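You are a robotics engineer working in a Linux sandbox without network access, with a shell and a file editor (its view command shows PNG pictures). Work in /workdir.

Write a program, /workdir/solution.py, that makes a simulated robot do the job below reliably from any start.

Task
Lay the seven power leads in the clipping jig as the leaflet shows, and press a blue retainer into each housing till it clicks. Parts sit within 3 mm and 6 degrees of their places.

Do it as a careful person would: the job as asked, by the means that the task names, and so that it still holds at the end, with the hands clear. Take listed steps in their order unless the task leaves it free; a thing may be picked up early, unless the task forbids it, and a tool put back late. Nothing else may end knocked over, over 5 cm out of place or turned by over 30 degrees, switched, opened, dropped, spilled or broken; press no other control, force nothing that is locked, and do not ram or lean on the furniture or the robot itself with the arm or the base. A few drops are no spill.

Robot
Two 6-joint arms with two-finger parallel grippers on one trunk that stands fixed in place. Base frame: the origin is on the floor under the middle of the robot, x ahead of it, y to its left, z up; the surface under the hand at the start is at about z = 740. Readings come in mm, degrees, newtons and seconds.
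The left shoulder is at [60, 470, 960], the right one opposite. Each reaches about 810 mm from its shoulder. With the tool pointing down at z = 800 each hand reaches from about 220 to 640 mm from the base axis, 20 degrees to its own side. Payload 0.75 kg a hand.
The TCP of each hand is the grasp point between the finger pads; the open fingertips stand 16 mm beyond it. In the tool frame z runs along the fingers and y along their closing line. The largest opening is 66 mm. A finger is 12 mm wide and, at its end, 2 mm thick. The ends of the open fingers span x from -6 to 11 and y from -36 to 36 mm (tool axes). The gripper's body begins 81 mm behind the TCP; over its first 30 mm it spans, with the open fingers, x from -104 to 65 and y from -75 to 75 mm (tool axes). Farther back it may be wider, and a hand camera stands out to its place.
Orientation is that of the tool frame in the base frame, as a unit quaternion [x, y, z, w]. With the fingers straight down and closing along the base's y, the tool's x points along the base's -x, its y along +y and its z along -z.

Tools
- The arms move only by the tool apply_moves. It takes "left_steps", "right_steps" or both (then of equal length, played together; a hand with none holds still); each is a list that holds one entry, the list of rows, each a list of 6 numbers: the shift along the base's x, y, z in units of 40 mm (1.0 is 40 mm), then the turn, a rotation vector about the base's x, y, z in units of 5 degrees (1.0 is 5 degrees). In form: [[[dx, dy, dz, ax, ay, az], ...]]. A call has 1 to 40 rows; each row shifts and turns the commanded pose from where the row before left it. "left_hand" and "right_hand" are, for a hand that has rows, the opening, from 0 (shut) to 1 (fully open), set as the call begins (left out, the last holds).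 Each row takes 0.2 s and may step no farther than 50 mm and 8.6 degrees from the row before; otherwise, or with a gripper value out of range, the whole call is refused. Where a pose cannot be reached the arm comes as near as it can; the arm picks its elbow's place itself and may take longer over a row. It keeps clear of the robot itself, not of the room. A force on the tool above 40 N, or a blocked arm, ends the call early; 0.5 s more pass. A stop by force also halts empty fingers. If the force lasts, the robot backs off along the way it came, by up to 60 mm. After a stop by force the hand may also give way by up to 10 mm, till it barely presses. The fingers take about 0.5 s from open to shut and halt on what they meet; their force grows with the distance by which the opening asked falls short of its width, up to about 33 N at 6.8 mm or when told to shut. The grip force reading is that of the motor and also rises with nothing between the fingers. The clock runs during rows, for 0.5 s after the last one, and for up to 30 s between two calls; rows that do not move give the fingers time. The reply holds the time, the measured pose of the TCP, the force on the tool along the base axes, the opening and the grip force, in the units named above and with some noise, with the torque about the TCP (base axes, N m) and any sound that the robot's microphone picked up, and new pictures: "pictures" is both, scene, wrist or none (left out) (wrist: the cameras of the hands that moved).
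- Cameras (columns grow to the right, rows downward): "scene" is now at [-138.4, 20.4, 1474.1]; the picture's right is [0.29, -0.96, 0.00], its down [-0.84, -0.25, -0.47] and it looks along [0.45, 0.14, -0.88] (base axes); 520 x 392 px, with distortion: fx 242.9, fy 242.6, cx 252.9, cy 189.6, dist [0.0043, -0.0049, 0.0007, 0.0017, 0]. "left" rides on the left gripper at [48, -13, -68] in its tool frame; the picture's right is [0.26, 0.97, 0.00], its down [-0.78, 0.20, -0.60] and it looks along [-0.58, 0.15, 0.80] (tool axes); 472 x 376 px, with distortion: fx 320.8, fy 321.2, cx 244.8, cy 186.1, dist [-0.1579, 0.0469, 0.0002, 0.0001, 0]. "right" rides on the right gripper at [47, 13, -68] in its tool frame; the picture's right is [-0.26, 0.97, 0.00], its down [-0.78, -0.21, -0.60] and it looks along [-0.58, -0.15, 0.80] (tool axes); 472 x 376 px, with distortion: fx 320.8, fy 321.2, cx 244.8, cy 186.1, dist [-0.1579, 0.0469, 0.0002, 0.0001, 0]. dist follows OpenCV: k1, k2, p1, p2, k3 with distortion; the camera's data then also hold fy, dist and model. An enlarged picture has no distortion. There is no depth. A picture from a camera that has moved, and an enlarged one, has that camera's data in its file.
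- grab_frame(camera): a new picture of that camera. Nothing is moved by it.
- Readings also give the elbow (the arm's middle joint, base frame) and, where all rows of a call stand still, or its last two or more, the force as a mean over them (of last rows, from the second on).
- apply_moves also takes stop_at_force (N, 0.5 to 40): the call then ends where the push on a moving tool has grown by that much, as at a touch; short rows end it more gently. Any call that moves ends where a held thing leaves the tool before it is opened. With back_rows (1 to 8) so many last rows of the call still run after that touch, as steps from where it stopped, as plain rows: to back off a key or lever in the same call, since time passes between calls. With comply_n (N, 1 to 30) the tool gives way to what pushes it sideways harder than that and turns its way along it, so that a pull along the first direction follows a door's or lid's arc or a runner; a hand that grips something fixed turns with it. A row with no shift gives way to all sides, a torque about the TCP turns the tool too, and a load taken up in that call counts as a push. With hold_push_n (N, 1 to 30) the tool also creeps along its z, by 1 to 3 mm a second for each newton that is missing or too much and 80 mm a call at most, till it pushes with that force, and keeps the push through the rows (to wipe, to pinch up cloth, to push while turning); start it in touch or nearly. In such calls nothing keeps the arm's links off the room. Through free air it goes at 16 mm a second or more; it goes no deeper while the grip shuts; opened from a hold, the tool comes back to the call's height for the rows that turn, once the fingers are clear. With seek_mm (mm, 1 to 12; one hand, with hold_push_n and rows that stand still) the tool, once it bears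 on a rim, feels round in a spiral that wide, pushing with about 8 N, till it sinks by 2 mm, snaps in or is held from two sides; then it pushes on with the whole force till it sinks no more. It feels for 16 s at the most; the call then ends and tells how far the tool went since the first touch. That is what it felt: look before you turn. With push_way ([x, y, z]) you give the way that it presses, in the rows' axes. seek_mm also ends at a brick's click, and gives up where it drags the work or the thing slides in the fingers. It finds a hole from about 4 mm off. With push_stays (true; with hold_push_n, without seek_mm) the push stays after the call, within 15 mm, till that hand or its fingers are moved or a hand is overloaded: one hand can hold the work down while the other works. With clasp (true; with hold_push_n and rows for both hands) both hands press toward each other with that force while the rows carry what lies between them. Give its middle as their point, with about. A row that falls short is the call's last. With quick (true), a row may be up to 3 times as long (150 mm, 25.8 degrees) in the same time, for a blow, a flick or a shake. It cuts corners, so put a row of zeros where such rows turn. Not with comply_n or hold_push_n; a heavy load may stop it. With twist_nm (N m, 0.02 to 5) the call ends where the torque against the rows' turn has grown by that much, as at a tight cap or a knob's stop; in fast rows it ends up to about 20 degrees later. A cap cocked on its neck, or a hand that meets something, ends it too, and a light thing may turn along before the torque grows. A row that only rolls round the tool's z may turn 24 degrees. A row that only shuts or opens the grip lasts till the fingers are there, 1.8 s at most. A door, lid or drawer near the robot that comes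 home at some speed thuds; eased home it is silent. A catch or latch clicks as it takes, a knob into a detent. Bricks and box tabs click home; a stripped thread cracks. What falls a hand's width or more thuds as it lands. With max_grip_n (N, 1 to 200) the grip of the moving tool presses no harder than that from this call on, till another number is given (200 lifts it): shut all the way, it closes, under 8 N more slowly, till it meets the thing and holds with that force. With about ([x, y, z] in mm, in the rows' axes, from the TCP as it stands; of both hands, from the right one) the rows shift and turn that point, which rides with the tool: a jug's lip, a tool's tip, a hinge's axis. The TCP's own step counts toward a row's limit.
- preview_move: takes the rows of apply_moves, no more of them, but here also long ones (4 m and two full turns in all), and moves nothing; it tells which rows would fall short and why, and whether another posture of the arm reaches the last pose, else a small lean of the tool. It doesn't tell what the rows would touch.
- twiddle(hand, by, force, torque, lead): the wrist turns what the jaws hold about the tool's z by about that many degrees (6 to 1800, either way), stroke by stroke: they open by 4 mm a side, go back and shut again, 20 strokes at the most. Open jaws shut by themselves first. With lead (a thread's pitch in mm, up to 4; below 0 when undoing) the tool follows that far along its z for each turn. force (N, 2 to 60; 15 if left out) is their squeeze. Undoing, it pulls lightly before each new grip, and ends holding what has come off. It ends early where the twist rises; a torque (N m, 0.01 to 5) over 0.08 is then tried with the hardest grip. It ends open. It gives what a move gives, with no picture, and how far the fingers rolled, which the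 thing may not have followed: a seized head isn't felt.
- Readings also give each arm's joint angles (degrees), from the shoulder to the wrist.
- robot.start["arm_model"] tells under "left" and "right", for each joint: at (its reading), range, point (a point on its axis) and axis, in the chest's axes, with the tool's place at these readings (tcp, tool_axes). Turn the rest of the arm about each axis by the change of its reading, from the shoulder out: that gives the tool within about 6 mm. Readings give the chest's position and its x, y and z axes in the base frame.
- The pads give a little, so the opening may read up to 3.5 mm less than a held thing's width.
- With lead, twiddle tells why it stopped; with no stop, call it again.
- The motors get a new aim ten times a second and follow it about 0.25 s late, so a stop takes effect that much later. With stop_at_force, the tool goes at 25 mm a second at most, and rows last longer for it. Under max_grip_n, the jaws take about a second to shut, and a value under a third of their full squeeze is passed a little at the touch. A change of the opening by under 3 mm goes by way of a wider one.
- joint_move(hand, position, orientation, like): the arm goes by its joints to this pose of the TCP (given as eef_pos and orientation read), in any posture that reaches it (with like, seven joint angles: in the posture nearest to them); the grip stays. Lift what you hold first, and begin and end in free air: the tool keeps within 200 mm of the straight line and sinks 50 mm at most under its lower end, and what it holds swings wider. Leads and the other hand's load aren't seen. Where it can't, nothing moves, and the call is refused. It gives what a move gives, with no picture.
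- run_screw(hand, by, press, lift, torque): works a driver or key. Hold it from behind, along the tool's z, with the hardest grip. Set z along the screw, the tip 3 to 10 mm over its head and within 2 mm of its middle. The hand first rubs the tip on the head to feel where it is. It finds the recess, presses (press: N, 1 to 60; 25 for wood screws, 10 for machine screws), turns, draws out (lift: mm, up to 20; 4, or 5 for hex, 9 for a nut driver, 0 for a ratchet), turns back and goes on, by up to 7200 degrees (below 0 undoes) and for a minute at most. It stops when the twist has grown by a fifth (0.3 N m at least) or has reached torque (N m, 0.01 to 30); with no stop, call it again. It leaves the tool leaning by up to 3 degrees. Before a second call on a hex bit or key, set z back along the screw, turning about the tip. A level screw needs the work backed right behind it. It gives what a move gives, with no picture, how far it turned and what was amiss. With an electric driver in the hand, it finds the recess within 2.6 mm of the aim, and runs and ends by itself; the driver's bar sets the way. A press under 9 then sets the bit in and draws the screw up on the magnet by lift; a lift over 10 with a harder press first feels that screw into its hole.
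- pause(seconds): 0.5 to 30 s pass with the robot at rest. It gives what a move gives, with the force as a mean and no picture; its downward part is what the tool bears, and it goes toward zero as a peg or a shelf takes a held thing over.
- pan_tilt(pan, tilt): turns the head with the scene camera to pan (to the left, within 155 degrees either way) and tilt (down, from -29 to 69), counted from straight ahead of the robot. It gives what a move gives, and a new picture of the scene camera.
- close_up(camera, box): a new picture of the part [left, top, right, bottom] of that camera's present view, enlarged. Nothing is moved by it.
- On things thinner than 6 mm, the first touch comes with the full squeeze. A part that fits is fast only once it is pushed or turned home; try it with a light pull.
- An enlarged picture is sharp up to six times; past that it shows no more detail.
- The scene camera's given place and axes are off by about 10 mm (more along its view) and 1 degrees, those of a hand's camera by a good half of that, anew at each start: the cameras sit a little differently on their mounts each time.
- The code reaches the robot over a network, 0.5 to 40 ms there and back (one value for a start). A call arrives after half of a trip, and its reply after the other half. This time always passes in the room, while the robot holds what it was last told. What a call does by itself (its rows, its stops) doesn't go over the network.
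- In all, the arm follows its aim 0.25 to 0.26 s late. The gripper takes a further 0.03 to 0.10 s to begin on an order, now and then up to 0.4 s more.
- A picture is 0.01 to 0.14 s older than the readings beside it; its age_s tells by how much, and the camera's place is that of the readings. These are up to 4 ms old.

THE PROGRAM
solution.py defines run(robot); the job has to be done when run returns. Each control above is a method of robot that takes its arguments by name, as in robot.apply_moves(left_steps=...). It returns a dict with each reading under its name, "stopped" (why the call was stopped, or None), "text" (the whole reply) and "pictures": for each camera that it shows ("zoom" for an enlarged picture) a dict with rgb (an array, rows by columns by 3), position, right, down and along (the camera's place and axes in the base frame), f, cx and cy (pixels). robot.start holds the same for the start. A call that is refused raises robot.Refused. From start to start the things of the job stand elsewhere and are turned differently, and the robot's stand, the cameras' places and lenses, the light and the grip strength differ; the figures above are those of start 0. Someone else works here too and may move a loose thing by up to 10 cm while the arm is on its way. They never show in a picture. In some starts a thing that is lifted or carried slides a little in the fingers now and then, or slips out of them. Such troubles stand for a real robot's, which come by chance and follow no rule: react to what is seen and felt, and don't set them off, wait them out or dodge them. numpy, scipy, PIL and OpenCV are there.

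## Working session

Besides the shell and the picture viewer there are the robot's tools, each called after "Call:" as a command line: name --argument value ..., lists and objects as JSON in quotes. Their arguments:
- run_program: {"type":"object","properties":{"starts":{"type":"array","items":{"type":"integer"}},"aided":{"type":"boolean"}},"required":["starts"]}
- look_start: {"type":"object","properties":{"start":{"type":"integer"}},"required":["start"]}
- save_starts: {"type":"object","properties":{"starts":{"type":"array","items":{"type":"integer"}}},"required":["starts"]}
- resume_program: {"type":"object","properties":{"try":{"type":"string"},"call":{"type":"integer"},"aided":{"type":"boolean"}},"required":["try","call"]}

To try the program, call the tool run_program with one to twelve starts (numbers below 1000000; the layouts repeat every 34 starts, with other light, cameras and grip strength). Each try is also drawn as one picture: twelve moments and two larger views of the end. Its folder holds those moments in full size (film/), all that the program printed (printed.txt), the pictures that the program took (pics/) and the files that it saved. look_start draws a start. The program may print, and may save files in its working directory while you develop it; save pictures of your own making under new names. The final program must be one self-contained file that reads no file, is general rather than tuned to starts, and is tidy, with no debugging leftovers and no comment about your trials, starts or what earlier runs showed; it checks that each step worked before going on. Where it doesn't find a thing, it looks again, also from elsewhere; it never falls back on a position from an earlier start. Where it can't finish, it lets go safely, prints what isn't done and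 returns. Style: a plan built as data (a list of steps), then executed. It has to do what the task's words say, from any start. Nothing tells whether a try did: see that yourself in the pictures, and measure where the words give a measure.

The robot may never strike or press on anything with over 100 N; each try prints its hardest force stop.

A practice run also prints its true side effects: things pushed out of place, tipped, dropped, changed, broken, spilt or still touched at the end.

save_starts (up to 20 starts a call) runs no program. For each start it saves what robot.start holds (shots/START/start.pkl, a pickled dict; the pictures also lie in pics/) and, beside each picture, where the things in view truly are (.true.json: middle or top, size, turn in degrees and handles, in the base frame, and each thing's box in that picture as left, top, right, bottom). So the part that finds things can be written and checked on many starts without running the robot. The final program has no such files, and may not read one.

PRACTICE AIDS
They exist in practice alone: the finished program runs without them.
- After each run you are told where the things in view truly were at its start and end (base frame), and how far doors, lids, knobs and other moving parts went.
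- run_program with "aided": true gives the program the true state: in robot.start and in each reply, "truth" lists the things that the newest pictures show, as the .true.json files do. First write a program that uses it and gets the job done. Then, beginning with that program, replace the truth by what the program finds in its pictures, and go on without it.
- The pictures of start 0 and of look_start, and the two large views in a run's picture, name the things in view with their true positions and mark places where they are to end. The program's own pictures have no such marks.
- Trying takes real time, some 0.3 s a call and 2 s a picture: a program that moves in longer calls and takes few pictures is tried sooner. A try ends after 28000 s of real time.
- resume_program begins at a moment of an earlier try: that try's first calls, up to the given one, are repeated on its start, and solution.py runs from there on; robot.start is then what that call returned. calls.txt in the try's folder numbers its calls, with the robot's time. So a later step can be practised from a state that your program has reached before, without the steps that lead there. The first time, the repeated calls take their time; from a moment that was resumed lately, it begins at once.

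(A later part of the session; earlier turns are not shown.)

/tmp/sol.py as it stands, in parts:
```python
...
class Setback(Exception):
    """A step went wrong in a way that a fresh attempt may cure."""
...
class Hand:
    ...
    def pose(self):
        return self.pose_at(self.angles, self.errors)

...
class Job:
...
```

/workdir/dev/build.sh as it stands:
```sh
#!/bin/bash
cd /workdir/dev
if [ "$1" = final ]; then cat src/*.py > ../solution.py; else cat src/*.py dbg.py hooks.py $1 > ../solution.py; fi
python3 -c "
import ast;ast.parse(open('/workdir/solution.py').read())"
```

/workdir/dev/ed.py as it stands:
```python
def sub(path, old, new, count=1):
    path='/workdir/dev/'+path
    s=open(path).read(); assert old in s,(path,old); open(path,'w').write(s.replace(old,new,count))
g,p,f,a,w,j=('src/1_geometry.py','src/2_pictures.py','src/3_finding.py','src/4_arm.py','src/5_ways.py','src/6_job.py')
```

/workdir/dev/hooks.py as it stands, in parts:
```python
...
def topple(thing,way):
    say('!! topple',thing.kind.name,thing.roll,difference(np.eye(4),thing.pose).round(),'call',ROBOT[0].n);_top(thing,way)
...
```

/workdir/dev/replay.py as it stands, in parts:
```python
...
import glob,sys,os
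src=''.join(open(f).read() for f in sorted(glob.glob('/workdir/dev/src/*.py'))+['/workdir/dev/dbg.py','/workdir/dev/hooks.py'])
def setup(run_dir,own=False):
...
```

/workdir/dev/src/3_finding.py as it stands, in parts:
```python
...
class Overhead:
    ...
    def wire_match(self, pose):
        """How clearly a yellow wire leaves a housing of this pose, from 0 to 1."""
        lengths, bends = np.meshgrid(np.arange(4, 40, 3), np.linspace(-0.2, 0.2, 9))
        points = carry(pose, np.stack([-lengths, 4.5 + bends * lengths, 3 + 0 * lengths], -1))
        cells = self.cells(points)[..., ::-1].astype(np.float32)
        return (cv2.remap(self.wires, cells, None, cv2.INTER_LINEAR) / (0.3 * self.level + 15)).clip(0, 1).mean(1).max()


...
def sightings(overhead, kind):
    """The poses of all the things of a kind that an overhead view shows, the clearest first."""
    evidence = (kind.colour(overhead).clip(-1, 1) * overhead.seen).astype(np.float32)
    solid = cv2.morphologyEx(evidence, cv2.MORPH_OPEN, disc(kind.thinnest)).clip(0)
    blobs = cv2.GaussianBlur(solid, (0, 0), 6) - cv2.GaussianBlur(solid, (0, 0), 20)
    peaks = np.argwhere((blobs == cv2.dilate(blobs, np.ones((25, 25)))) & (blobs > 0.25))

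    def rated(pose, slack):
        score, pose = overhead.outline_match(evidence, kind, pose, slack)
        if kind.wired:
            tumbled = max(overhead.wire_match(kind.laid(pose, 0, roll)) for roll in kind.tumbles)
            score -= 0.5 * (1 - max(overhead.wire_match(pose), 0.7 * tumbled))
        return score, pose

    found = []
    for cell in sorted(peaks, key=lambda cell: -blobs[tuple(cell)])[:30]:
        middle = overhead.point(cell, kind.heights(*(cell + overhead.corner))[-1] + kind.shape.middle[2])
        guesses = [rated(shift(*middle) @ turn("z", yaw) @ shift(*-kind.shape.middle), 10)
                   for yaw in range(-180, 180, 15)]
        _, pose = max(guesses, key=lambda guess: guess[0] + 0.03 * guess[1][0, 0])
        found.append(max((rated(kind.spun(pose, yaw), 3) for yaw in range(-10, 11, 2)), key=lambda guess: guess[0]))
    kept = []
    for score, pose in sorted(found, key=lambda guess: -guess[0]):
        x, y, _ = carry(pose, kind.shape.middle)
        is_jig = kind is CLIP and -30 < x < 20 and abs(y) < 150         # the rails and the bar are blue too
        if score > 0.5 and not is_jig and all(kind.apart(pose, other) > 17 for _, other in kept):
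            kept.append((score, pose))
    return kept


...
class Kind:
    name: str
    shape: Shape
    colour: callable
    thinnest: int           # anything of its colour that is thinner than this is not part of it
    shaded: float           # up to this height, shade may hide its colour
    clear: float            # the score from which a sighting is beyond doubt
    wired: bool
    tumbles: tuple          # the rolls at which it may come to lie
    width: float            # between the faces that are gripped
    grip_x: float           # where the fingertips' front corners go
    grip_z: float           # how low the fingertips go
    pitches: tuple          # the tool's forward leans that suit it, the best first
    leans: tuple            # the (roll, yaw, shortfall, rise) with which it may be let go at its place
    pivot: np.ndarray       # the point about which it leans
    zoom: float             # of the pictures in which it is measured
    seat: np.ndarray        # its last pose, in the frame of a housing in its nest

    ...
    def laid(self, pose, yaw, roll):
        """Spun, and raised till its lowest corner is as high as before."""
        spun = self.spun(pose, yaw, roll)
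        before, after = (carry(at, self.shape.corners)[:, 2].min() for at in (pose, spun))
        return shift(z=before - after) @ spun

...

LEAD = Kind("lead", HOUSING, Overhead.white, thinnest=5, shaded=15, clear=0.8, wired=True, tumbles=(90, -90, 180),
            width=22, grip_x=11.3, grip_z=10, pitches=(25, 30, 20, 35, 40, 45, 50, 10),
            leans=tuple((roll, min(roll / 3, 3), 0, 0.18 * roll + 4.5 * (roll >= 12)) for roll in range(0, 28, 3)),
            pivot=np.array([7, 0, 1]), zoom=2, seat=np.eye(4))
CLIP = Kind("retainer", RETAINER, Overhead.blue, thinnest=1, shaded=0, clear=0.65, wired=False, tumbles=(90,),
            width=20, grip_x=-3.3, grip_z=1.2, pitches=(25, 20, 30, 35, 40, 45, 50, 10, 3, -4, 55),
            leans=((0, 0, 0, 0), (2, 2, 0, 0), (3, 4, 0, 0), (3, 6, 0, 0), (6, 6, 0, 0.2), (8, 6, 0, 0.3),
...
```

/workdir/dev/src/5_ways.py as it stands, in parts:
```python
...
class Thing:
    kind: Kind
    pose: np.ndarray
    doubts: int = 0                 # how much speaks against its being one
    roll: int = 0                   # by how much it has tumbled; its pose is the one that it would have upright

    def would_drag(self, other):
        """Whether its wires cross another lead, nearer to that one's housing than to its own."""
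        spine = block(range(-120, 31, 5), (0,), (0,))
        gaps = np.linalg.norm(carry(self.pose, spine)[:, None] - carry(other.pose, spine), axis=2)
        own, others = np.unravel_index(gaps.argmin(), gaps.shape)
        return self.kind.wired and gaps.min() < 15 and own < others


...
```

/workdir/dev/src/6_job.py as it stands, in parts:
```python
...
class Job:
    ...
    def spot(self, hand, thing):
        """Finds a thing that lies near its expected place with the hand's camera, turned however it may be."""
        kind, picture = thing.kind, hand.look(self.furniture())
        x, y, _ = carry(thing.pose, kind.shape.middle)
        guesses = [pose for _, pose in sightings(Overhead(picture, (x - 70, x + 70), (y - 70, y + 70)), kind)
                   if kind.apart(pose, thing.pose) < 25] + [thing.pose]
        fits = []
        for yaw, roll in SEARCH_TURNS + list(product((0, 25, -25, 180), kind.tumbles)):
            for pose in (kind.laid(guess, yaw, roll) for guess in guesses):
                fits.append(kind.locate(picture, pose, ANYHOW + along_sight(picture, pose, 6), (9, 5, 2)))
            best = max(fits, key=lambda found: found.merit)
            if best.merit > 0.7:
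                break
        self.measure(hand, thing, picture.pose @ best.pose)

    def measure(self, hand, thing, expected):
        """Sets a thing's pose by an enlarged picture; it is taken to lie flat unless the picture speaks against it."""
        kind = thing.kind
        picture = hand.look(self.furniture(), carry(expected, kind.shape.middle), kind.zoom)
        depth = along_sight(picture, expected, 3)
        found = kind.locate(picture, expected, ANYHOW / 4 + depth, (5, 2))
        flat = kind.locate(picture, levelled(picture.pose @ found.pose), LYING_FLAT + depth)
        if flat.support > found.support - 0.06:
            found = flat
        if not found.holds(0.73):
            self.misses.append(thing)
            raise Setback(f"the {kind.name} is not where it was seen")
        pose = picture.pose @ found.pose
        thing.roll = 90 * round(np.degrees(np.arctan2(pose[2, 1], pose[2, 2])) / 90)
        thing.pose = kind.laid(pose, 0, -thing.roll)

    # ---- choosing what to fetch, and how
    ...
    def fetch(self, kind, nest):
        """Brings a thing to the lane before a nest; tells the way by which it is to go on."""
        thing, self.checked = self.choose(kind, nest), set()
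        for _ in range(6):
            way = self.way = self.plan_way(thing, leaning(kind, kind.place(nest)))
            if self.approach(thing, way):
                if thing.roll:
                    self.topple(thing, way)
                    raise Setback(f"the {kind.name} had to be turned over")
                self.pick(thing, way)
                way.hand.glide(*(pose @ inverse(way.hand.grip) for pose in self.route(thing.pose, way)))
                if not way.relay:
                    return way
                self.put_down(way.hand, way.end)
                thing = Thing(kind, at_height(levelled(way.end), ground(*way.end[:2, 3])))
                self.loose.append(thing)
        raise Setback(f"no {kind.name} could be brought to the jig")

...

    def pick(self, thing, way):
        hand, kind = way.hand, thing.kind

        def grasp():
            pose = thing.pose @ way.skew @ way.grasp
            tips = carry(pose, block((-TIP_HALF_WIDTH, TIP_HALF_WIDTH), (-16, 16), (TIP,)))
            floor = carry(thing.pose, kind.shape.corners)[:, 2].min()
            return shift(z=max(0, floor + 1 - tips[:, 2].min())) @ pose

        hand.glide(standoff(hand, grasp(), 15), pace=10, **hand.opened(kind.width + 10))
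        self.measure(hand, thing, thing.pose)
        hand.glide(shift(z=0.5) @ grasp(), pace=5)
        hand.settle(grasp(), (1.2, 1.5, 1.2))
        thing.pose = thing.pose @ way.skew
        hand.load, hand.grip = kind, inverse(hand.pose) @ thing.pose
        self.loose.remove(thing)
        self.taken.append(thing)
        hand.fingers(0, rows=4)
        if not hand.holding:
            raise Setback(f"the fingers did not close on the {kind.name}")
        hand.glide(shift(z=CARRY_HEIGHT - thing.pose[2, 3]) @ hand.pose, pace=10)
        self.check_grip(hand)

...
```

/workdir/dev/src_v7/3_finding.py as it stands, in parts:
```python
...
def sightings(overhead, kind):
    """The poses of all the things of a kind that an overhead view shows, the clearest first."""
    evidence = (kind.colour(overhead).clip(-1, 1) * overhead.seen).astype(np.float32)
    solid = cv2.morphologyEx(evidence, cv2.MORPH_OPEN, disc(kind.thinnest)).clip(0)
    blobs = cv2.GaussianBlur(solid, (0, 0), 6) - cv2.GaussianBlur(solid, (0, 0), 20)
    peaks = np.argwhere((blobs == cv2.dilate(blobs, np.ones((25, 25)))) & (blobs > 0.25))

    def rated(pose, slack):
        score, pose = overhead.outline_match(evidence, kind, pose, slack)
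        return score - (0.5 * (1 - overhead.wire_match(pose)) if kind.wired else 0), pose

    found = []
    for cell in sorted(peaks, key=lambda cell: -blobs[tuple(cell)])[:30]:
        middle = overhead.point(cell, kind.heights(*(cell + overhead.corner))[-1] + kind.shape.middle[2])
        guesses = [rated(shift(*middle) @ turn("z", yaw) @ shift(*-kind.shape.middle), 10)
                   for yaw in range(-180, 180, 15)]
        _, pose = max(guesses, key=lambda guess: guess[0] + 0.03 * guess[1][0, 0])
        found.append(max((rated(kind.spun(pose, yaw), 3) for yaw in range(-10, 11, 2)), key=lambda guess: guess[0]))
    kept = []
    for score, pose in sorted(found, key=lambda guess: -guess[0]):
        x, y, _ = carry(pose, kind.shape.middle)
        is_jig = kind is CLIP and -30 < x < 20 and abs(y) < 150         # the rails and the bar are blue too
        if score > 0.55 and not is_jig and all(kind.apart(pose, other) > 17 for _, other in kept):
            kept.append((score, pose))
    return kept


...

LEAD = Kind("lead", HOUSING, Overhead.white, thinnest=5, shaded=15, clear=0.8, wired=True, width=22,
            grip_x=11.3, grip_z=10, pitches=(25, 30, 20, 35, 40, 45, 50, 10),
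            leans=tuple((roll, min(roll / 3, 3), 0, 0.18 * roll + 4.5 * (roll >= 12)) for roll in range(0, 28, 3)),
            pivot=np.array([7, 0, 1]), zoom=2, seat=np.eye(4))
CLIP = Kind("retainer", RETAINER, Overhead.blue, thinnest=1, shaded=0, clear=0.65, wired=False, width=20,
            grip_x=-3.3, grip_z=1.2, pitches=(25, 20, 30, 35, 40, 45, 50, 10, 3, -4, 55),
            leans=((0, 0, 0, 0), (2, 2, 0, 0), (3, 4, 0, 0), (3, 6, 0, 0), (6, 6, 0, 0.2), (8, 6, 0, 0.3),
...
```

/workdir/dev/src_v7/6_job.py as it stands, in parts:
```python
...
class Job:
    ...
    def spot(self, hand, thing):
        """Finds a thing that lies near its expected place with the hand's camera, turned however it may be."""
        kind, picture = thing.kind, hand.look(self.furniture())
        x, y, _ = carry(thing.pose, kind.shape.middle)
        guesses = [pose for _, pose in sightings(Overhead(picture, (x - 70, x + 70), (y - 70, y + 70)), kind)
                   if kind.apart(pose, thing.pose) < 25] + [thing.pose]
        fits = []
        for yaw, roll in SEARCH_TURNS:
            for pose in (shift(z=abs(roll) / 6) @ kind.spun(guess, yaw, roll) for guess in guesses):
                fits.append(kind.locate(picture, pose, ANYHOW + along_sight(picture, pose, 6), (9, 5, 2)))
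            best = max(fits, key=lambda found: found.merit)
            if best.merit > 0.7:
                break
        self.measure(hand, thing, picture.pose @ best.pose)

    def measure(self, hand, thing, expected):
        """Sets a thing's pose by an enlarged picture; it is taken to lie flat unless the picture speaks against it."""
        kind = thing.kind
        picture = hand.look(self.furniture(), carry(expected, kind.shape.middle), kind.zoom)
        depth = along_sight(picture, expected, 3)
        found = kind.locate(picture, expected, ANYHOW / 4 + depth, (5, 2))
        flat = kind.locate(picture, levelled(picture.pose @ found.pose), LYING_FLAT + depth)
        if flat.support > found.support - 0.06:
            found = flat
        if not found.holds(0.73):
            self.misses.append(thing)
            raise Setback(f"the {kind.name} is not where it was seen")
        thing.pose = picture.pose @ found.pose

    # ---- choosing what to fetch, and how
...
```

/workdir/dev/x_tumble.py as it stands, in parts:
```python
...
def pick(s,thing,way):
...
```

```bash
cd /workdir/dev; sed -n 280,540p src/6_job.py; cat hooks.py
```

```text
            tips = carry(pose, block((-TIP_HALF_WIDTH, TIP_HALF_WIDTH), (-16, 16), (TIP,)))
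            floor = carry(thing.pose, kind.shape.corners)[:, 2].min()
            return shift(z=max(0, floor + 1 - tips[:, 2].min())) @ pose

        hand.glide(standoff(hand, grasp(), 15), pace=10, **hand.opened(kind.width + 10))
        self.measure(hand, thing, thing.pose)
        hand.glide(shift(z=0.5) @ grasp(), pace=5)
        hand.settle(grasp(), (1.2, 1.5, 1.2))
        thing.pose = thing.pose @ way.skew
        hand.load, hand.grip = kind, inverse(hand.pose) @ thing.pose
        self.loose.remove(thing)
        self.taken.append(thing)
        hand.fingers(0, rows=4)
        if not hand.holding:
            raise Setback(f"the fingers did not close on the {kind.name}")
        hand.glide(shift(z=CARRY_HEIGHT - thing.pose[2, 3]) @ hand.pose, pace=10)
        self.check_grip(hand)

    def check_grip(self, hand):
        """Measures how the load sits in the fingers, which hold it square and in their middle."""
        pitch = np.degrees(np.arctan2(-hand.grip[2, 0], hand.grip[0, 0]))
        hand.grip = shift(hand.grip[0, 3], 0, hand.grip[2, 3]) @ turn("y", pitch)
        picture = hand.look(self.furniture(), carry(hand.pose @ hand.grip, hand.load.shape.middle), hand.load.zoom)
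        found = fit(picture, hand.load.shape, inverse(hand.eye) @ hand.grip, IN_THE_FINGERS, (5, 2))
        if not hand.holding or not found.holds(0.6):
            raise Setback(f"the {hand.load.name} is not seen in the fingers")
        hand.grip = hand.eye @ found.pose
        return picture

    def take_bearings(self, hand):
        """Corrects a hand's pose by the jig or, where too little of that is in view, by the nearest housings."""
        housings = sorted(((shape, pose, IN_A_NEST) for shape, pose in self.furniture() if shape is HOUSING),
                          key=lambda mark: distance(mark[1], hand.pose))
        picture = hand.look(self.furniture())
        if not any(hand.observe(picture, *mark, 0.6, (5, 2)) for mark in [(JIG, np.eye(4), FIXED)] + housings[:2]):
            raise Setback(f"the {hand.side} hand's camera does not show the jig")

    def put_down(self, hand, pose):
        hand.glide(shift(z=12) @ pose @ inverse(hand.grip), pace=10)
        self.check_grip(hand)
        hand.move(shift(z=-0.5) @ pose @ inverse(hand.grip), pace=3)
        hand.relax()
        self.let_go(hand)

    @staticmethod
    def let_go(hand):
        """Opens the fingers where they are and draws them back."""
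        width, hand.load = hand.load.width, None
        hand.fingers(width + 14 - 15 * abs(hand.pose[2, 1]), rows=3)       # a leaning finger opens toward the rails
        hand.glide(standoff(hand, hand.pose, 40), pace=10)

    # ---- the steps

    def lay(self, nest):
        """Sees to it that a lead lies in a nest."""
        if self.states[nest] == EMPTY and self.strays(LEAD, nest):
            hand = self.inspect(nest)
            if self.states[nest] == EMPTY:
                with suppress(Setback):
                    self.spot(hand, self.strays(LEAD, nest)[0])
        if self.states[nest] == EMPTY:
            self.lower(nest)
        if self.states[nest] == EMPTY:
            raise Setback(f"the lead does not sit in nest {nest}")

    def lower(self, nest):
        way = self.fetch(LEAD, nest)
        hand = way.hand

        def tool(x, z):
            return shift(x, 0, z) @ way.end @ inverse(hand.grip)

        hand.glide(tool(-10, 20), pace=15)
        self.take_bearings(hand)
        self.check_grip(hand)
        hand.glide(tool(-4, 12), pace=8)
        for x in (-0.7, -1.1, -0.3):        # the nose may rub on the bar, or the tail catch on the hooks
            hand.settle(tool(x - 0.3, 9), (1, 1, 1.5))
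            hand.move(tool(x, -1.5), pace=3)
            if (hand.pose @ hand.grip - way.end)[2, 3] < 1.5:
                break
        hand.relax()
        self.let_go(hand)
        self.examine(hand, nest, LAID)

    def clip(self, nest):
        """Sees to it that the housing in a nest has a retainer that has clicked home."""
        if self.states[nest] == STARTED or self.states[nest] == LAID and self.strays(CLIP, nest):
            self.inspect(nest)
        if self.states[nest] == LAID:
            self.insert(nest)
        if self.states[nest] == STARTED:
            self.press(nest)
        if self.states[nest] in (LAID, STARTED):
            raise Setback(f"no retainer has clicked home in nest {nest}")

    def insert(self, nest):
        way = self.fetch(CLIP, nest)
        hand, goal = way.hand, carry(way.end, PRONGS)
        shortfall = carry(CLIP.place(nest), PRONGS)[0] - goal[0]       # a retainer that leans much is only started
        seat = shift(shortfall) @ way.end
        self.take_bearings(hand)
        self.check_grip(hand)
        hand.snapped = False
        for y, z in ((0, 0), (0, 0), (0, 0.9), (0, -0.9), (0.9, 0), (-0.9, 0)):
            hand.glide(shift(-42, 0, 4) @ seat @ inverse(hand.grip), pace=10)
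            hand.glide(shift(-27, y, z) @ seat @ inverse(hand.grip), pace=4)
            self.take_bearings(hand)
            hand.observe(self.check_grip(hand), HOUSING, nest_pose(nest), IN_A_NEST, 0.6)
            if self.creep(hand, carry(hand.grip, PRONGS), goal + (0, y, z), shortfall - 11) > shortfall - 7:
                break
        else:
            hand.glide(shift(-27, 0, 4) @ seat @ inverse(hand.grip), pace=8)
            raise Setback(f"the retainer does not enter the housing in nest {nest}")
        self.states[nest] = STARTED
        if shortfall < 1:
            self.push_home(hand)
        self.let_go(hand)
        self.examine(hand, nest, CLIPPED if hand.snapped else STARTED)

    def press(self, nest):
        """Pushes a started retainer home with the shut fingertips."""
        back = carry(nest_pose(nest) @ SEATED, HEEL + (0, 0, 1))
        hand, corner = self.nearer_hand(back), np.array([-TIP_HALF_WIDTH, 0, TIP])
        poses = [shift(*back) @ lean @ shift(*-corner) for lean in leans_toward(hand, back, 0, 35)]
        pose = min(poses[:14], key=lambda pose: hand.strain(shift(3) @ pose) + abs(heading(pose @ DOWN)) / 5)
        self.make_way(hand)
        self.checked = set()
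        hand.swing_to(shift(-35, 0, 30) @ pose, pose)
        hand.glide(shift(-35, 0, 30) @ pose)
        self.take_bearings(hand)
        hand.glide(shift(-35, 0, 4) @ pose, pace=8, **hand.opened(0))
        hand.glide(shift(-20) @ pose, pace=4)
        hand.snapped = False
        self.creep(hand, corner, back, -3)
        self.push_home(hand)
        hand.move(shift(-10) @ pose, shift(-20, 0, 35) @ pose, pace=10)
        self.examine(hand, nest, CLIPPED)

    @staticmethod
    def creep(hand, point, goal, free):
        """Moves a point of the tool along x till it is at the goal or held up; tells by how much it is past it.

        It is steered back to its line as long as that is below `free`.
        """
        misses = [carry(hand.pose, point) - goal]
        for _ in range(20):
            x, y, z = misses[-1]
            held_up = len(misses) > 3 and (x < misses[-3][0] + 1.2 or max(abs(y), abs(z)) > 3)
            if x > 0.3 or hand.snapped or held_up:
                break
            steering = np.clip((-0.6 * y, -0.6 * z), -1.5, 1.5) * (x < free)
            hand.nudge((2, *steering))
            misses.append(carry(hand.pose, point) - goal)
        return misses[-1][0]

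    @staticmethod
    def push_home(hand):
        """Pushes ever harder till the click."""
        slack = hand.aimed_angles()
        for force in (1.5, 3, 5, 7, 10):
            if not hand.snapped:
                hand.lean(slack, (force, 0, 0))

    def check(self, nest):
        if nest not in self.checked:
            self.inspect(nest)
            self.checked.add(nest)

    def inspect(self, nest):
        """Looks closely at what a nest holds; tells which hand did."""
        point = carry(nest_pose(nest), (5, 0, 0))
        hand = self.nearer_hand(point)
        pose = viewpoint(hand, point, 45, 0, 25)
        self.make_way(hand)
        if hand.parked or distance(hand.pose, pose) > 100:
            hand.swing_to(pose)
        hand.move(pose)
        self.examine(hand, nest, self.states[nest])
        return hand

    def examine(self, hand, nest, expected):
        """Sets a nest's state by pictures from where the hand is."""
        hand.fingers(53)
        self.take_bearings(hand)
        picture, state = hand.look(self.furniture(), carry(nest_pose(nest), (8, 0, 10)), 2), EMPTY
        seated, housing = (LEAD.locate(picture, nest_pose(nest), doubt, (5, 2)) for doubt in (IN_A_NEST, NEAR_A_NEST))
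        if seated.support > housing.support - 0.04:
            housing = seated
        in_place = (np.abs(housing.change[:3]) < 2).all() and np.linalg.norm(housing.change[3:]) < 5.5
        if housing.holds(0.68) and in_place and not shows_bar(picture, nest):
            gap = retainer_gap(picture, housing.pose @ SEATED)
            state = LAID if gap > 12 else CLIPPED if expected == CLIPPED and gap < 1.3 else STARTED
        if min(state, STARTED) != min(expected, STARTED):
            self.loose = None
        self.states[nest] = state

    # ---- setbacks

    def recover(self):
        """Frees both hands after a setback: a held thing is put back where it came from, unless it is in place."""
        self.failed += [self.way] if self.way else []
        self.loose = self.way = None
        for hand in self.hands:
            if hand.holding:
                pose, origin = hand.pose @ hand.grip, self.taken[-1].pose
                if all(distance(pose, hand.load.place(nest)) > 8 for nest in NESTS):
                    with suppress(Setback):
                        hand.move(*(at_height(at, CARRY_HEIGHT) @ inverse(hand.grip) for at in (pose, origin)))
                    with suppress(Setback):
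                        hand.move(at_height(hand.pose @ hand.grip, origin[2, 3]) @ inverse(hand.grip), pace=5)
                        hand.relax()
            if hand.load:
                self.let_go(hand)

    def plan(self):
        """All leads, all retainers, a last look at each nest. A step that is listed again only makes up for a lapse."""
        order = sorted(NESTS, key=lambda nest: -abs(carry(inverse(self.hands[0].base), (0, nest * NEST_PITCH, 0))[1]))
        across = sorted(NESTS, reverse=order[-1] > order[0])
        leads, retainers = [("lay", nest) for nest in order], [("clip", nest) for nest in across]
        checks = [("check", nest) for nest in across[::-1]]
        return 2 * leads + 2 * retainers + 3 * (checks + leads + retainers) + checks


PREPARATION = [("survey",), ("calibrate", "right"), ("calibrate", "left")]


def execute(job, steps, attempts=4):
    """Runs each step till it works or its attempts are used up; tells whether all of them worked."""
    worked = True
    for action, *arguments in steps:
        for _ in range(attempts):
            try:
                getattr(job, action)(*arguments)
                break
            except (Setback, job.robot.Refused) as trouble:
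                print(f"{action}: {trouble}")
                with suppress(Setback, job.robot.Refused):
                    job.recover()
        else:
            worked = False
    return worked


def run(robot):
    job = Job(robot)
    if execute(job, PREPARATION, attempts=7):
        execute(job, job.plan())
    execute(job, [("make_way", None)])
    for nest, state in job.states.items():
        if state < CLIPPED:
            print(f"not done: nest {nest + 4} from the right lacks its {'retainer' if state else 'lead and retainer'}")

# ======== development hooks
import os, traceback, functools
MOVES=[];LOG=[];ROBOT=[None];NFIT=[0]
def say(*a): print('%6.1f'%(ROBOT[0].clock),*a)
NAMES={id(JIG):'jig',id(HOUSING):'hou',id(RETAINER):'ret'}
class Spy:
    def __init__(s,r): s._r=r;s.start=r.start;s.Refused=r.Refused;s.clock=0;s.n=0
    def __getattr__(s,name):
        def call(**kw):
            try: r=getattr(s._r,name)(**kw)
            except s.Refused as e:
                LOG.append((name,kw,str(e)));say('  !! refused',name,e);raise
            s.n+=1;s.clock=r.get('clock',s.clock)
            LOG.append((name,kw,dict(r,pictures={c:{k:v for k,v in d.items() if k!='rgb'} for c,d in r.get('pictures',{}).items()})))
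            for k in (r if name!='preview_move' else ()):
                if k not in KEYS and k not in('stopped','pictures','truth') and 'allow' not in k and 'mean' not in k and 'times' not in k and k not in('taken','stops so far') and not k.startswith('stop'): say('  !!',k,r[k])
            if r.get('stopped'): say('  !! stopped',r['stopped'])
            return r
        return call
KEYS={'clock','text','chest position','chest axes','head pan, tilt'}|{h+'_'+k for h in SIDES for k in('eef_pos','orientation','force','torque','gripper_width','grasp_force','joint angles','elbow')}
_fit=fit
def fit(picture,shape,prior,doubt,*a,**k):
    f=_fit(picture,shape,prior,doubt,*a,**k);NFIT[0]+=1
    say('   fit#%d'%NFIT[0],'call',ROBOT[0].n,NAMES.get(id(shape),'fingers'),'sup %.2f/%d'%(f.support,f.edges),'d',f.change,'chi %.1f'%np.sqrt(f.change@np.linalg.solve(doubt,f.change)))
    MOVES.append((NFIT[0],ROBOT[0].n,NAMES.get(id(shape),'fingers'),picture.pose,f.pose,prior,picture.grain,[(NAMES.get(id(x),1 if x is FINGERS[1] else -1),T) for x,T in picture.screens],sys._getframe(1+(sys._getframe(1).f_code.co_name=='locate')).f_code.co_name,f.support))
    if not OFFLINE or os.environ.get('DRAW'): cv2.imwrite('fit%03d.jpg'%NFIT[0],sketch(picture,[(shape,f.pose)],2 if picture.size[0]<600 else 1))
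    return f
_move=Hand.move
def held(s): return ['held',difference(np.eye(4),s.pose@s.grip).round(1)] if s.load else []
def move(s,*poses,**k):
    out=_move(s,*poses,**k)
    tip=carry(s.pose,(0,0,TIP))
    say('  mv',s.side[0],'tip',tip.round(1),'err',(tip-carry(poses[-1],(0,0,TIP))).round(1),'b',s.bias.round(1),'F',np.round(s.reply[s.side+'_force']),'w',s.opening,*held(s))
    return out
Hand.move=move
_nudge=Hand.nudge
def nudge(s,step):
    _nudge(s,step);say('  nudge',np.round(step,1),'tip',carry(s.pose,(0,0,TIP)).round(1),'F',np.round(s.reply[s.side+'_force']),*held(s))
Hand.nudge=nudge
_lean=Hand.lean
def lean(s,slack,force):
    _lean(s,slack,force);say('  lean',force[0],'tip',carry(s.pose,(0,0,TIP)).round(1),'F',np.round(s.reply[s.side+'_force']),*held(s))
Hand.lean=lean
def traced(cls,name):
    f=getattr(cls,name)
    def g(s,*a,**k):
        say(name,*[x.side if isinstance(x,Hand) else x.name if isinstance(x,Kind) else difference(np.eye(4),x).round()[[0,1,2,5]] if isinstance(x,np.ndarray) and x.shape==(4,4) else x for x in a if not isinstance(x,Picture)],'call',ROBOT[0].n)
        return f(s,*a,**k)
    setattr(cls,name,g)
for n in ('survey','calibrate','lay','clip','put_down','recover','inspect','press','insert'):
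    if hasattr(Job,n): traced(Job,n)
_app=Job.approach
def approach(s,thing,way):
    say('approach',way.hand.side,thing.kind.name,difference(np.eye(4),thing.pose).round(),'cost %.1f'%way.cost,'grasp',difference(DOWN,way.grasp)[3:].round(),'skew',round(heading(way.skew)),'end',difference(np.eye(4),way.end).round(),'RELAY'*way.relay,'stretch %.0f %.0f'%(way.hand.stretch(thing.pose@way.skew@way.grasp),way.hand.stretch(way.end@way.grasp)),'call',ROBOT[0].n)
    r=_app(s,thing,way);say('   spotted',difference(np.eye(4),thing.pose),r);return r
Job.approach=approach
_me=Job.measure
def measure(s,hand,thing,e):
    _me(s,hand,thing,e);say('   measured',difference(np.eye(4),thing.pose))
Job.measure=measure
_ex=Job.examine
def examine(s,hand,nest,expected):
    _ex(s,hand,nest,expected);say('examined',nest,s.states[nest],'' if s.states[nest]==expected else 'EXPECTED %d'%expected)
Job.examine=examine
_sight=sightings
def sightings(o,kind,*a,**k):
    r=_sight(o,kind,*a,**k);say('   sight',kind.name,*['%.2f(%.0f,%.0f,%.0f)'%(s,*T[:2,3],heading(T)) for s,T in r]);return r
_run=run;_init=Job.__init__;JOB=[None]
def init(s,r): JOB[0]=s;_init(s,r)
Job.__init__=init
OFFLINE=False
def run(robot):
    ROBOT[0]=Spy(robot)
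    if not OFFLINE and robot.start.get('clock')!=0:
        ROBOT[0].start=dict(robot.pause(seconds=0.5),pictures={h:robot.grab_frame(camera=h)['pictures'][h] for h in SIDES})
    try: _run(ROBOT[0])
    except Exception: traceback.print_exc(file=sys.stdout)
    for h in JOB[0].hands: say(h.side,'errors',h.errors)
    print('='*2600)
    say('END',list(JOB[0].states.values()),'calls',ROBOT[0].n)
    if not OFFLINE: pickle.dump((ROBOT[0].start,LOG),open('log.pkl','wb'));pickle.dump(MOVES,open('fits.pkl','wb'))
_top=Job.topple
def topple(thing,way):
    say('!! topple',thing.kind.name,thing.roll,difference(np.eye(4),thing.pose).round(),'call',ROBOT[0].n);_top(thing,way)
Job.topple=staticmethod(topple)
```

```bash
cd /workdir/dev; cp -r src src_v8_tumble; cat > e1.py <<'EOF'
from ed import *
sub(f,'''        if kind.wired:
            tumbled = max(overhead.wire_match(kind.laid(pose, 0, roll)) for roll in kind.tumbles)
            score -= 0.5 * (1 - max(overhead.wire_match(pose), 0.7 * tumbled))
        return score, pose
''','''        return score - (0.5 * (1 - overhead.wire_match(pose)) if kind.wired else 0), pose
''')
sub(f,'if score > 0.5 and not is_jig','if score > 0.55 and not is_jig')
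sub(f,'''    tumbles: tuple          # the rolls at which it may come to lie
''','')
sub(f,'''wired=True, tumbles=(90, -90, 180),
            width=22, grip_x''','''wired=True, width=22,
            grip_x''')
sub(f,'''wired=False, tumbles=(90,),
            width=20, grip_x''','''wired=False, width=20,
            grip_x''')
sub(w,'''    roll: int = 0                   # by how much it has tumbled; its pose is the one that it would have upright
''','')
sub(j,'SEARCH_TURNS + list(product((0, 25, -25, 180), kind.tumbles)):','SEARCH_TURNS:')
sub(j,'''        pose = picture.pose @ found.pose
        thing.roll = 90 * round(np.degrees(np.arctan2(pose[2, 1], pose[2, 2])) / 90)
        thing.pose = kind.laid(pose, 0, -thing.roll)
''','''        thing.pose = picture.pose @ found.pose
''')
sub(j,'''                if thing.roll:
                    self.topple(thing, way)
                    raise Setback(f"the {kind.name} had to be turned over")
''','')
s=open('/workdir/dev/'+j).read()
i=s.index('    @staticmethod\n    def topple');k=s.index('    def pick(self')
open('/workdir/dev/'+j,'w').write(s[:i]+s[k:])
s=open('/workdir/dev/hooks.py').read()
open('/workdir/dev/hooks.py','w').write(s[:s.index('_top=Job.topple')])
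EOF
python3 e1.py; diff -r src_v7 src; ./build.sh; cat ev.sh
```

```text
diff -r src_v7/1_geometry.py src/1_geometry.py
90,91c90,91
<         corners = np.vstack(self.parts)
<         self.middle = (corners.min(0) + corners.max(0)) / 2
---
>         self.corners = np.vstack(self.parts)
>         self.middle = (self.corners.min(0) + self.corners.max(0)) / 2
diff -r src_v7/2_pictures.py src/2_pictures.py
44a45,49
>     def tints(self, points):
>         """How much bluer than red the picture is at rows of points; the median of each row."""
>         red, _, blue = self.colours(self.pixels(points)).transpose(2, 0, 1)
>         return np.median((blue - red) / (blue + red + 30), 1)
> 
diff -r src_v7/3_finding.py src/3_finding.py
35c35,36
<         return np.minimum((blue - red) / (blue + red + 30) - 0.15, 2 * (blue - green) / (blue + green + 30) - 0.13) / 0.05
---
>         over_red, over_green = (blue - red) / (blue + red + 30), (blue - green) / (blue + green + 30)
>         return np.minimum(over_red - 0.15, 2 * over_green - 0.13) / 0.05
39c40
<         whole, top = ([self.cells(carry(pose, np.maximum(part, (-np.inf, -np.inf, floor)))) for part in kind.shape.parts]
---
>         whole, top = ([self.cells(carry(pose, part.clip((-np.inf, -np.inf, floor)))) for part in kind.shape.parts]
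130a132,137
> 
>     def laid(self, pose, yaw, roll):
>         """Spun, and raised till its lowest corner is as high as before."""
>         spun = self.spun(pose, yaw, roll)
>         before, after = (carry(at, self.shape.corners)[:, 2].min() for at in (pose, spun))
>         return shift(z=before - after) @ spun
diff -r src_v7/4_arm.py src/4_arm.py
290c290
<         excess = [max(0, (path - JOINT_RANGES[1])[:, 3:].max(), (JOINT_RANGES[0] - path)[:, 3:].max()) for path in paths]
---
>         excess = [np.abs(path - path.clip(*JOINT_RANGES))[:, 3:].max() for path in paths]
324,325c324,325
<             size = self.lens.size / zoom
<             corner = (self.lens.pixels(carry(inverse(self.pose @ self.eye), at)) - size / 2).clip(0, self.lens.size - size)
---
>             middle, size = self.lens.pixels(carry(inverse(self.pose @ self.eye), at)), self.lens.size / zoom
>             corner = (middle - size / 2).clip(0, self.lens.size - size)
diff -r src_v7/5_ways.py src/5_ways.py
13a14,20
>     def would_drag(self, other):
>         """Whether its wires cross another lead, nearer to that one's housing than to its own."""
>         spine = block(range(-120, 31, 5), (0,), (0,))
>         gaps = np.linalg.norm(carry(self.pose, spine)[:, None] - carry(other.pose, spine), axis=2)
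>         own, others = np.unravel_index(gaps.argmin(), gaps.shape)
>         return self.kind.wired and gaps.min() < 15 and own < others
> 
diff -r src_v7/6_job.py src/6_job.py
16,17c16,17
<     (190, 40, 0, 10, ROUGHLY, (15, 9, 5, 2)), (100, 110, -15, 20, FIXED, (15, 9, 5, 2)),
<     (90, 30, 20, 35, FIXED, (9, 5, 2)), (80, 80, 0, 30, FIXED, (5, 2)))
---
>     (190, 40, 0, 10, ROUGHLY, (15, 9, 5, 2)), (125, 35, 5, 20, FIXED, (15, 9, 5, 2)),
>     (90, 30, 20, 35, FIXED, (9, 5, 2)), (100, 110, -15, 20, FIXED, (9, 5, 2)), (80, 80, 0, 30, FIXED, (5, 2)))
42,45c42,49
<     points = carry(seat, block(HEEL[0] - gaps, (-7, 0, 7), (0,))).reshape(-1, 3, 3)
<     red, _, blue = picture.colours(picture.pixels(points)).transpose(2, 0, 1)
<     tint = np.median((blue - red) / (blue + red + 30), 1)
<     return gaps[2 + (tint[4:] - tint[:-4]).argmax()]
---
>     tints = picture.tints(carry(seat, block(HEEL[0] - gaps, (-7, 0, 7), (0,))).reshape(-1, 3, 3))
>     return gaps[2 + (tints[4:] - tints[:-4]).argmax()]
> 
> 
> def shows_bar(picture, nest):
>     """Whether the blue stop bar is in view through a nest: by their edges alone, its rails may pass for a housing."""
>     points = carry(inverse(picture.pose), block((0,), nest * NEST_PITCH + np.array([-5, 0, 5]), (7,)))
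>     return picture.tints(points[None])[0] > 0.13
53c57
<         self.asides = {side: cycle((0, 45, -45)) for side in SIDES}     # shifts of the views for calibration
---
>         self.asides = {side: cycle((0, -45, 25)) for side in SIDES}     # shifts of the views for calibration
108c112,113
<             known = [pose for shape, pose in self.furniture() if shape is kind.shape] + [t.pose for t in self.stock(kind)]
---
>             known = [pose for shape, pose in self.furniture() if shape is kind.shape]
>             known += [thing.pose for thing in self.stock(kind)]
129c134
<             hand.swing_to(viewpoint(hand, (-100, sign * 280 + aside, 0), 190, 0, 0))
---
>             hand.swing_to(viewpoint(hand, (-100, sign * (280 + aside), 0), 190, 0, 0))
134c139
<             hand.swing_to(viewpoint(hand, (-30, sign * y + aside, 0), height, yaw * sign, pitch))
---
>             hand.swing_to(viewpoint(hand, (-30, sign * (y + aside), 0), height, yaw * sign, pitch))
148c153
<             for pose in (shift(z=abs(roll) / 6) @ kind.spun(guess, yaw, roll) for guess in guesses):
---
>             for pose in (kind.laid(guess, yaw, roll) for guess in guesses):
183a189
>         costs[0] = [cost + 200 * any(map(thing.would_drag, things)) for cost, thing in zip(costs[0], things)]
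257c263
<             floor = carry(thing.pose, np.vstack(kind.shape.parts))[:, 2].min()
---
>             floor = carry(thing.pose, kind.shape.corners)[:, 2].min()
445c451,452
<         if housing.holds(0.68) and (np.abs(housing.change[:3]) < 2).all() and np.linalg.norm(housing.change[3:]) < 5.5:
---
>         in_place = (np.abs(housing.change[:3]) < 2).all() and np.linalg.norm(housing.change[3:]) < 5.5
>         if housing.holds(0.68) and in_place and not shows_bar(picture, nest):
501c508
<     if execute(job, PREPARATION):
---
>     if execute(job, PREPARATION, attempts=7):
#!/bin/bash
# events of runs: ev.sh RUNNUMBER [max lines]
for d in /workdir/runs/$1_*; do echo "== $(basename $d) snaps $(grep -c 'heard snap' $d/printed.txt) relays $(grep -c RELAY $d/printed.txt)"; grep -E '^[a-z_]+: |!!|EXPECTED| press |False|Trace|Error|not done' $d/printed.txt | grep -v 'heard snap' | cut -c1-150 | head -${2:-14}; done
```

Call:
run_program --starts '[21,55,22,56,57,58,59,60,54,50,51,52]'

```text
start 21: the program ran to its end; ended at 571 s after 541 calls; force stops 0; side effects: none; picture: runs/034_start21/film.png
truly, at the start (base frame, mm): power lead middle [523.0, 240.0, 750.0], turned -83.0 degrees; power lead middle [336.0, 305.0, 750.0], turned -77.0 degrees; power lead middle [494.0, 364.0, 750.0], turned -51.0 degrees; power lead middle [538.0, -150.0, 750.0], turned -89.0 degrees; power lead middle [335.0, -220.0, 751.0], turned -60.0 degrees; power lead middle [493.0, -215.0, 750.0], turned -101.0 degrees; power lead middle [426.0, -280.0, 750.0], turned -107.0 degrees; power lead retainer middle [287.0, 136.0, 754.0], turned -80.0 degrees; power lead retainer middle [291.0, 97.0, 754.0], turned -85.0 degrees; power lead retainer middle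 [295.0, 57.0, 754.0], turned -81.0 degrees; power lead retainer middle [299.0, 17.0, 754.0], turned -84.0 degrees; power lead retainer middle [304.0, -23.0, 754.0], turned -81.0 degrees; power lead retainer middle [308.0, -63.0, 754.0], turned -82.0 degrees; power lead retainer middle [312.0, -101.0, 754.0], turned -90.0 degrees; retainer rest middle [299.0, 17.0, 745.0], turned -84.0 degrees; pink lead small plug middle [351.0, 414.0, 746.0], turned -90.0 degrees
truly, at the end (base frame, mm): power lead middle [477.0, 85.0, 758.0], turned -90.0 degrees; power lead middle [477.0, 125.0, 758.0], turned -90.0 degrees; power lead middle [477.0, 165.0, 759.0], turned -91.0 degrees; power lead middle [476.0, 5.0, 758.0], turned -90.0 degrees; power lead middle [476.0, 45.0, 758.0], turned -92.0 degrees; power lead middle [477.0, -75.0, 758.0], turned -90.0 degrees; power lead middle [477.0, -35.0, 758.0], turned -90.0 degrees; power lead retainer middle [472.0, 165.0, 759.0], turned -91.0 degrees; power lead retainer middle [472.0, 125.0, 759.0], turned -90.0 degrees; power lead retainer middle [472.0, 85.0, 758.0], turned -90.0 degrees; power lead retainer middle [471.0, 45.0, 759.0], turned -92.0 degrees; power lead retainer middle [472.0, 5.0, 759.0], turned -90.0 degrees; power lead retainer middle [472.0, -35.0, 758.0], turned -90.0 degrees; power lead retainer middle [472.0, -75.0, 758.0], turned -90.0 degrees; orange lead small plug middle [351.0, 493.0, 746.0], turned -90.0 degrees; orange test lead middle [298.0, 511.0, 743.0]
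================================================================================================================================================================================================================================================================================================================================================================================================================================================================================================================================================================================================================================================================================================================================================================================================================================================================================================================================================================================================================================================================================================================================================================================================================================================================================================================================================================================================================================================================================================================================================================================================================================================================================================================================================================================================================================================================================================================================================================================================================================================================================================================================================================================================================================================================================================================================================================================================================================================================================================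========================================================
 570.6 END [3, 3, 3, 3, 3, 3, 3] calls 541

start 55: the program ran to its end; ended at 554 s after 530 calls; force stops 0; side effects: none; picture: runs/034_start55/film.png
truly, at the start (base frame, mm): power lead middle [523.0, 240.0, 750.0], turned -83.0 degrees; power lead middle [336.0, 305.0, 750.0], turned -77.0 degrees; power lead middle [494.0, 364.0, 750.0], turned -51.0 degrees; power lead middle [538.0, -150.0, 750.0], turned -89.0 degrees; power lead middle [335.0, -220.0, 751.0], turned -60.0 degrees; power lead middle [493.0, -215.0, 750.0], turned -101.0 degrees; power lead middle [426.0, -280.0, 750.0], turned -107.0 degrees; power lead retainer middle [287.0, 136.0, 754.0], turned -80.0 degrees; power lead retainer middle [291.0, 97.0, 754.0], turned -85.0 degrees; power lead retainer middle [295.0, 57.0, 754.0], turned -81.0 degrees; power lead retainer middle [299.0, 17.0, 754.0], turned -84.0 degrees; power lead retainer middle [304.0, -23.0, 754.0], turned -81.0 degrees; power lead retainer middle [308.0, -63.0, 754.0], turned -82.0 degrees; power lead retainer middle [312.0, -101.0, 754.0], turned -90.0 degrees; retainer rest middle [299.0, 17.0, 745.0], turned -84.0 degrees; pink lead small plug middle [351.0, 414.0, 746.0], turned -90.0 degrees
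truly, at the end (base frame, mm): power lead middle [477.0, 85.0, 758.0], turned -90.0 degrees; power lead middle [477.0, 125.0, 758.0], turned -90.0 degrees; power lead middle [477.0, 165.0, 758.0], turned -90.0 degrees; power lead middle [476.0, 5.0, 758.0], turned -91.0 degrees; power lead middle [476.0, 45.0, 759.0], turned -90.0 degrees; power lead middle [476.0, -75.0, 758.0], turned -89.0 degrees; power lead middle [476.0, -35.0, 758.0], turned -89.0 degrees; power lead retainer middle [472.0, 165.0, 758.0], turned -90.0 degrees; power lead retainer middle [472.0, 125.0, 758.0], turned -90.0 degrees; power lead retainer middle [472.0, 85.0, 759.0], turned -90.0 degrees; power lead retainer middle [471.0, 45.0, 759.0], turned -90.0 degrees; power lead retainer middle [471.0, 5.0, 759.0], turned -91.0 degrees; power lead retainer middle [471.0, -35.0, 759.0], turned -89.0 degrees; power lead retainer middle [471.0, -75.0, 759.0], turned -89.0 degrees; orange lead small plug middle [351.0, 493.0, 746.0], turned -90.0 degrees; orange test lead middle [298.0, 511.0, 743.0]
==========================================================================================================================================================================================================================================================================================================================================================================================================================================================================================================================================================================================================================================================================================================================================================================================================================================================================================================================================================================================================================================================================================================================================================================================================================================================================================================================================================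==============================================================================================================================================================================================================================================================================================================================================================================================================================================================================================================================================================================================================================================================================================================================================================================================================================================================================================================================================================================================================================================================================================================================================================================================
 554.4 END [3, 3, 3, 3, 3, 3, 3] calls 530

start 22: the program ran to its end; ended at 629 s after 582 calls; force stops 0; side effects: none; picture: runs/034_start22/film.png
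truly, at the start (base frame, mm): power lead middle [408.0, 312.0, 750.0], turned -121.0 degrees; power lead middle [539.0, 347.0, 750.0], turned -114.0 degrees; power lead middle [521.0, 439.0, 750.0], turned -120.0 degrees; power lead middle [531.0, -67.0, 750.0], turned -105.0 degrees; power lead middle [373.0, -60.0, 750.0], turned -60.0 degrees; power lead middle [521.0, -124.0, 750.0], turned -107.0 degrees; power lead middle [358.0, -142.0, 750.0], turned -70.0 degrees; power lead retainer middle [275.0, 237.0, 754.0], turned -87.0 degrees; power lead retainer middle [275.0, 197.0, 754.0], turned -91.0 degrees; power lead retainer middle [275.0, 157.0, 754.0], turned -87.0 degrees; power lead retainer middle [274.0, 117.0, 754.0], turned -90.0 degrees; power lead retainer middle [274.0, 77.0, 754.0], turned -87.0 degrees; power lead retainer middle [274.0, 37.0, 754.0], turned -88.0 degrees; power lead retainer middle [274.0, -2.0, 754.0], turned -96.0 degrees; retainer rest middle [274.0, 117.0, 745.0], turned -90.0 degrees; pink lead small plug middle [351.0, 514.0, 746.0], turned -90.0 degrees
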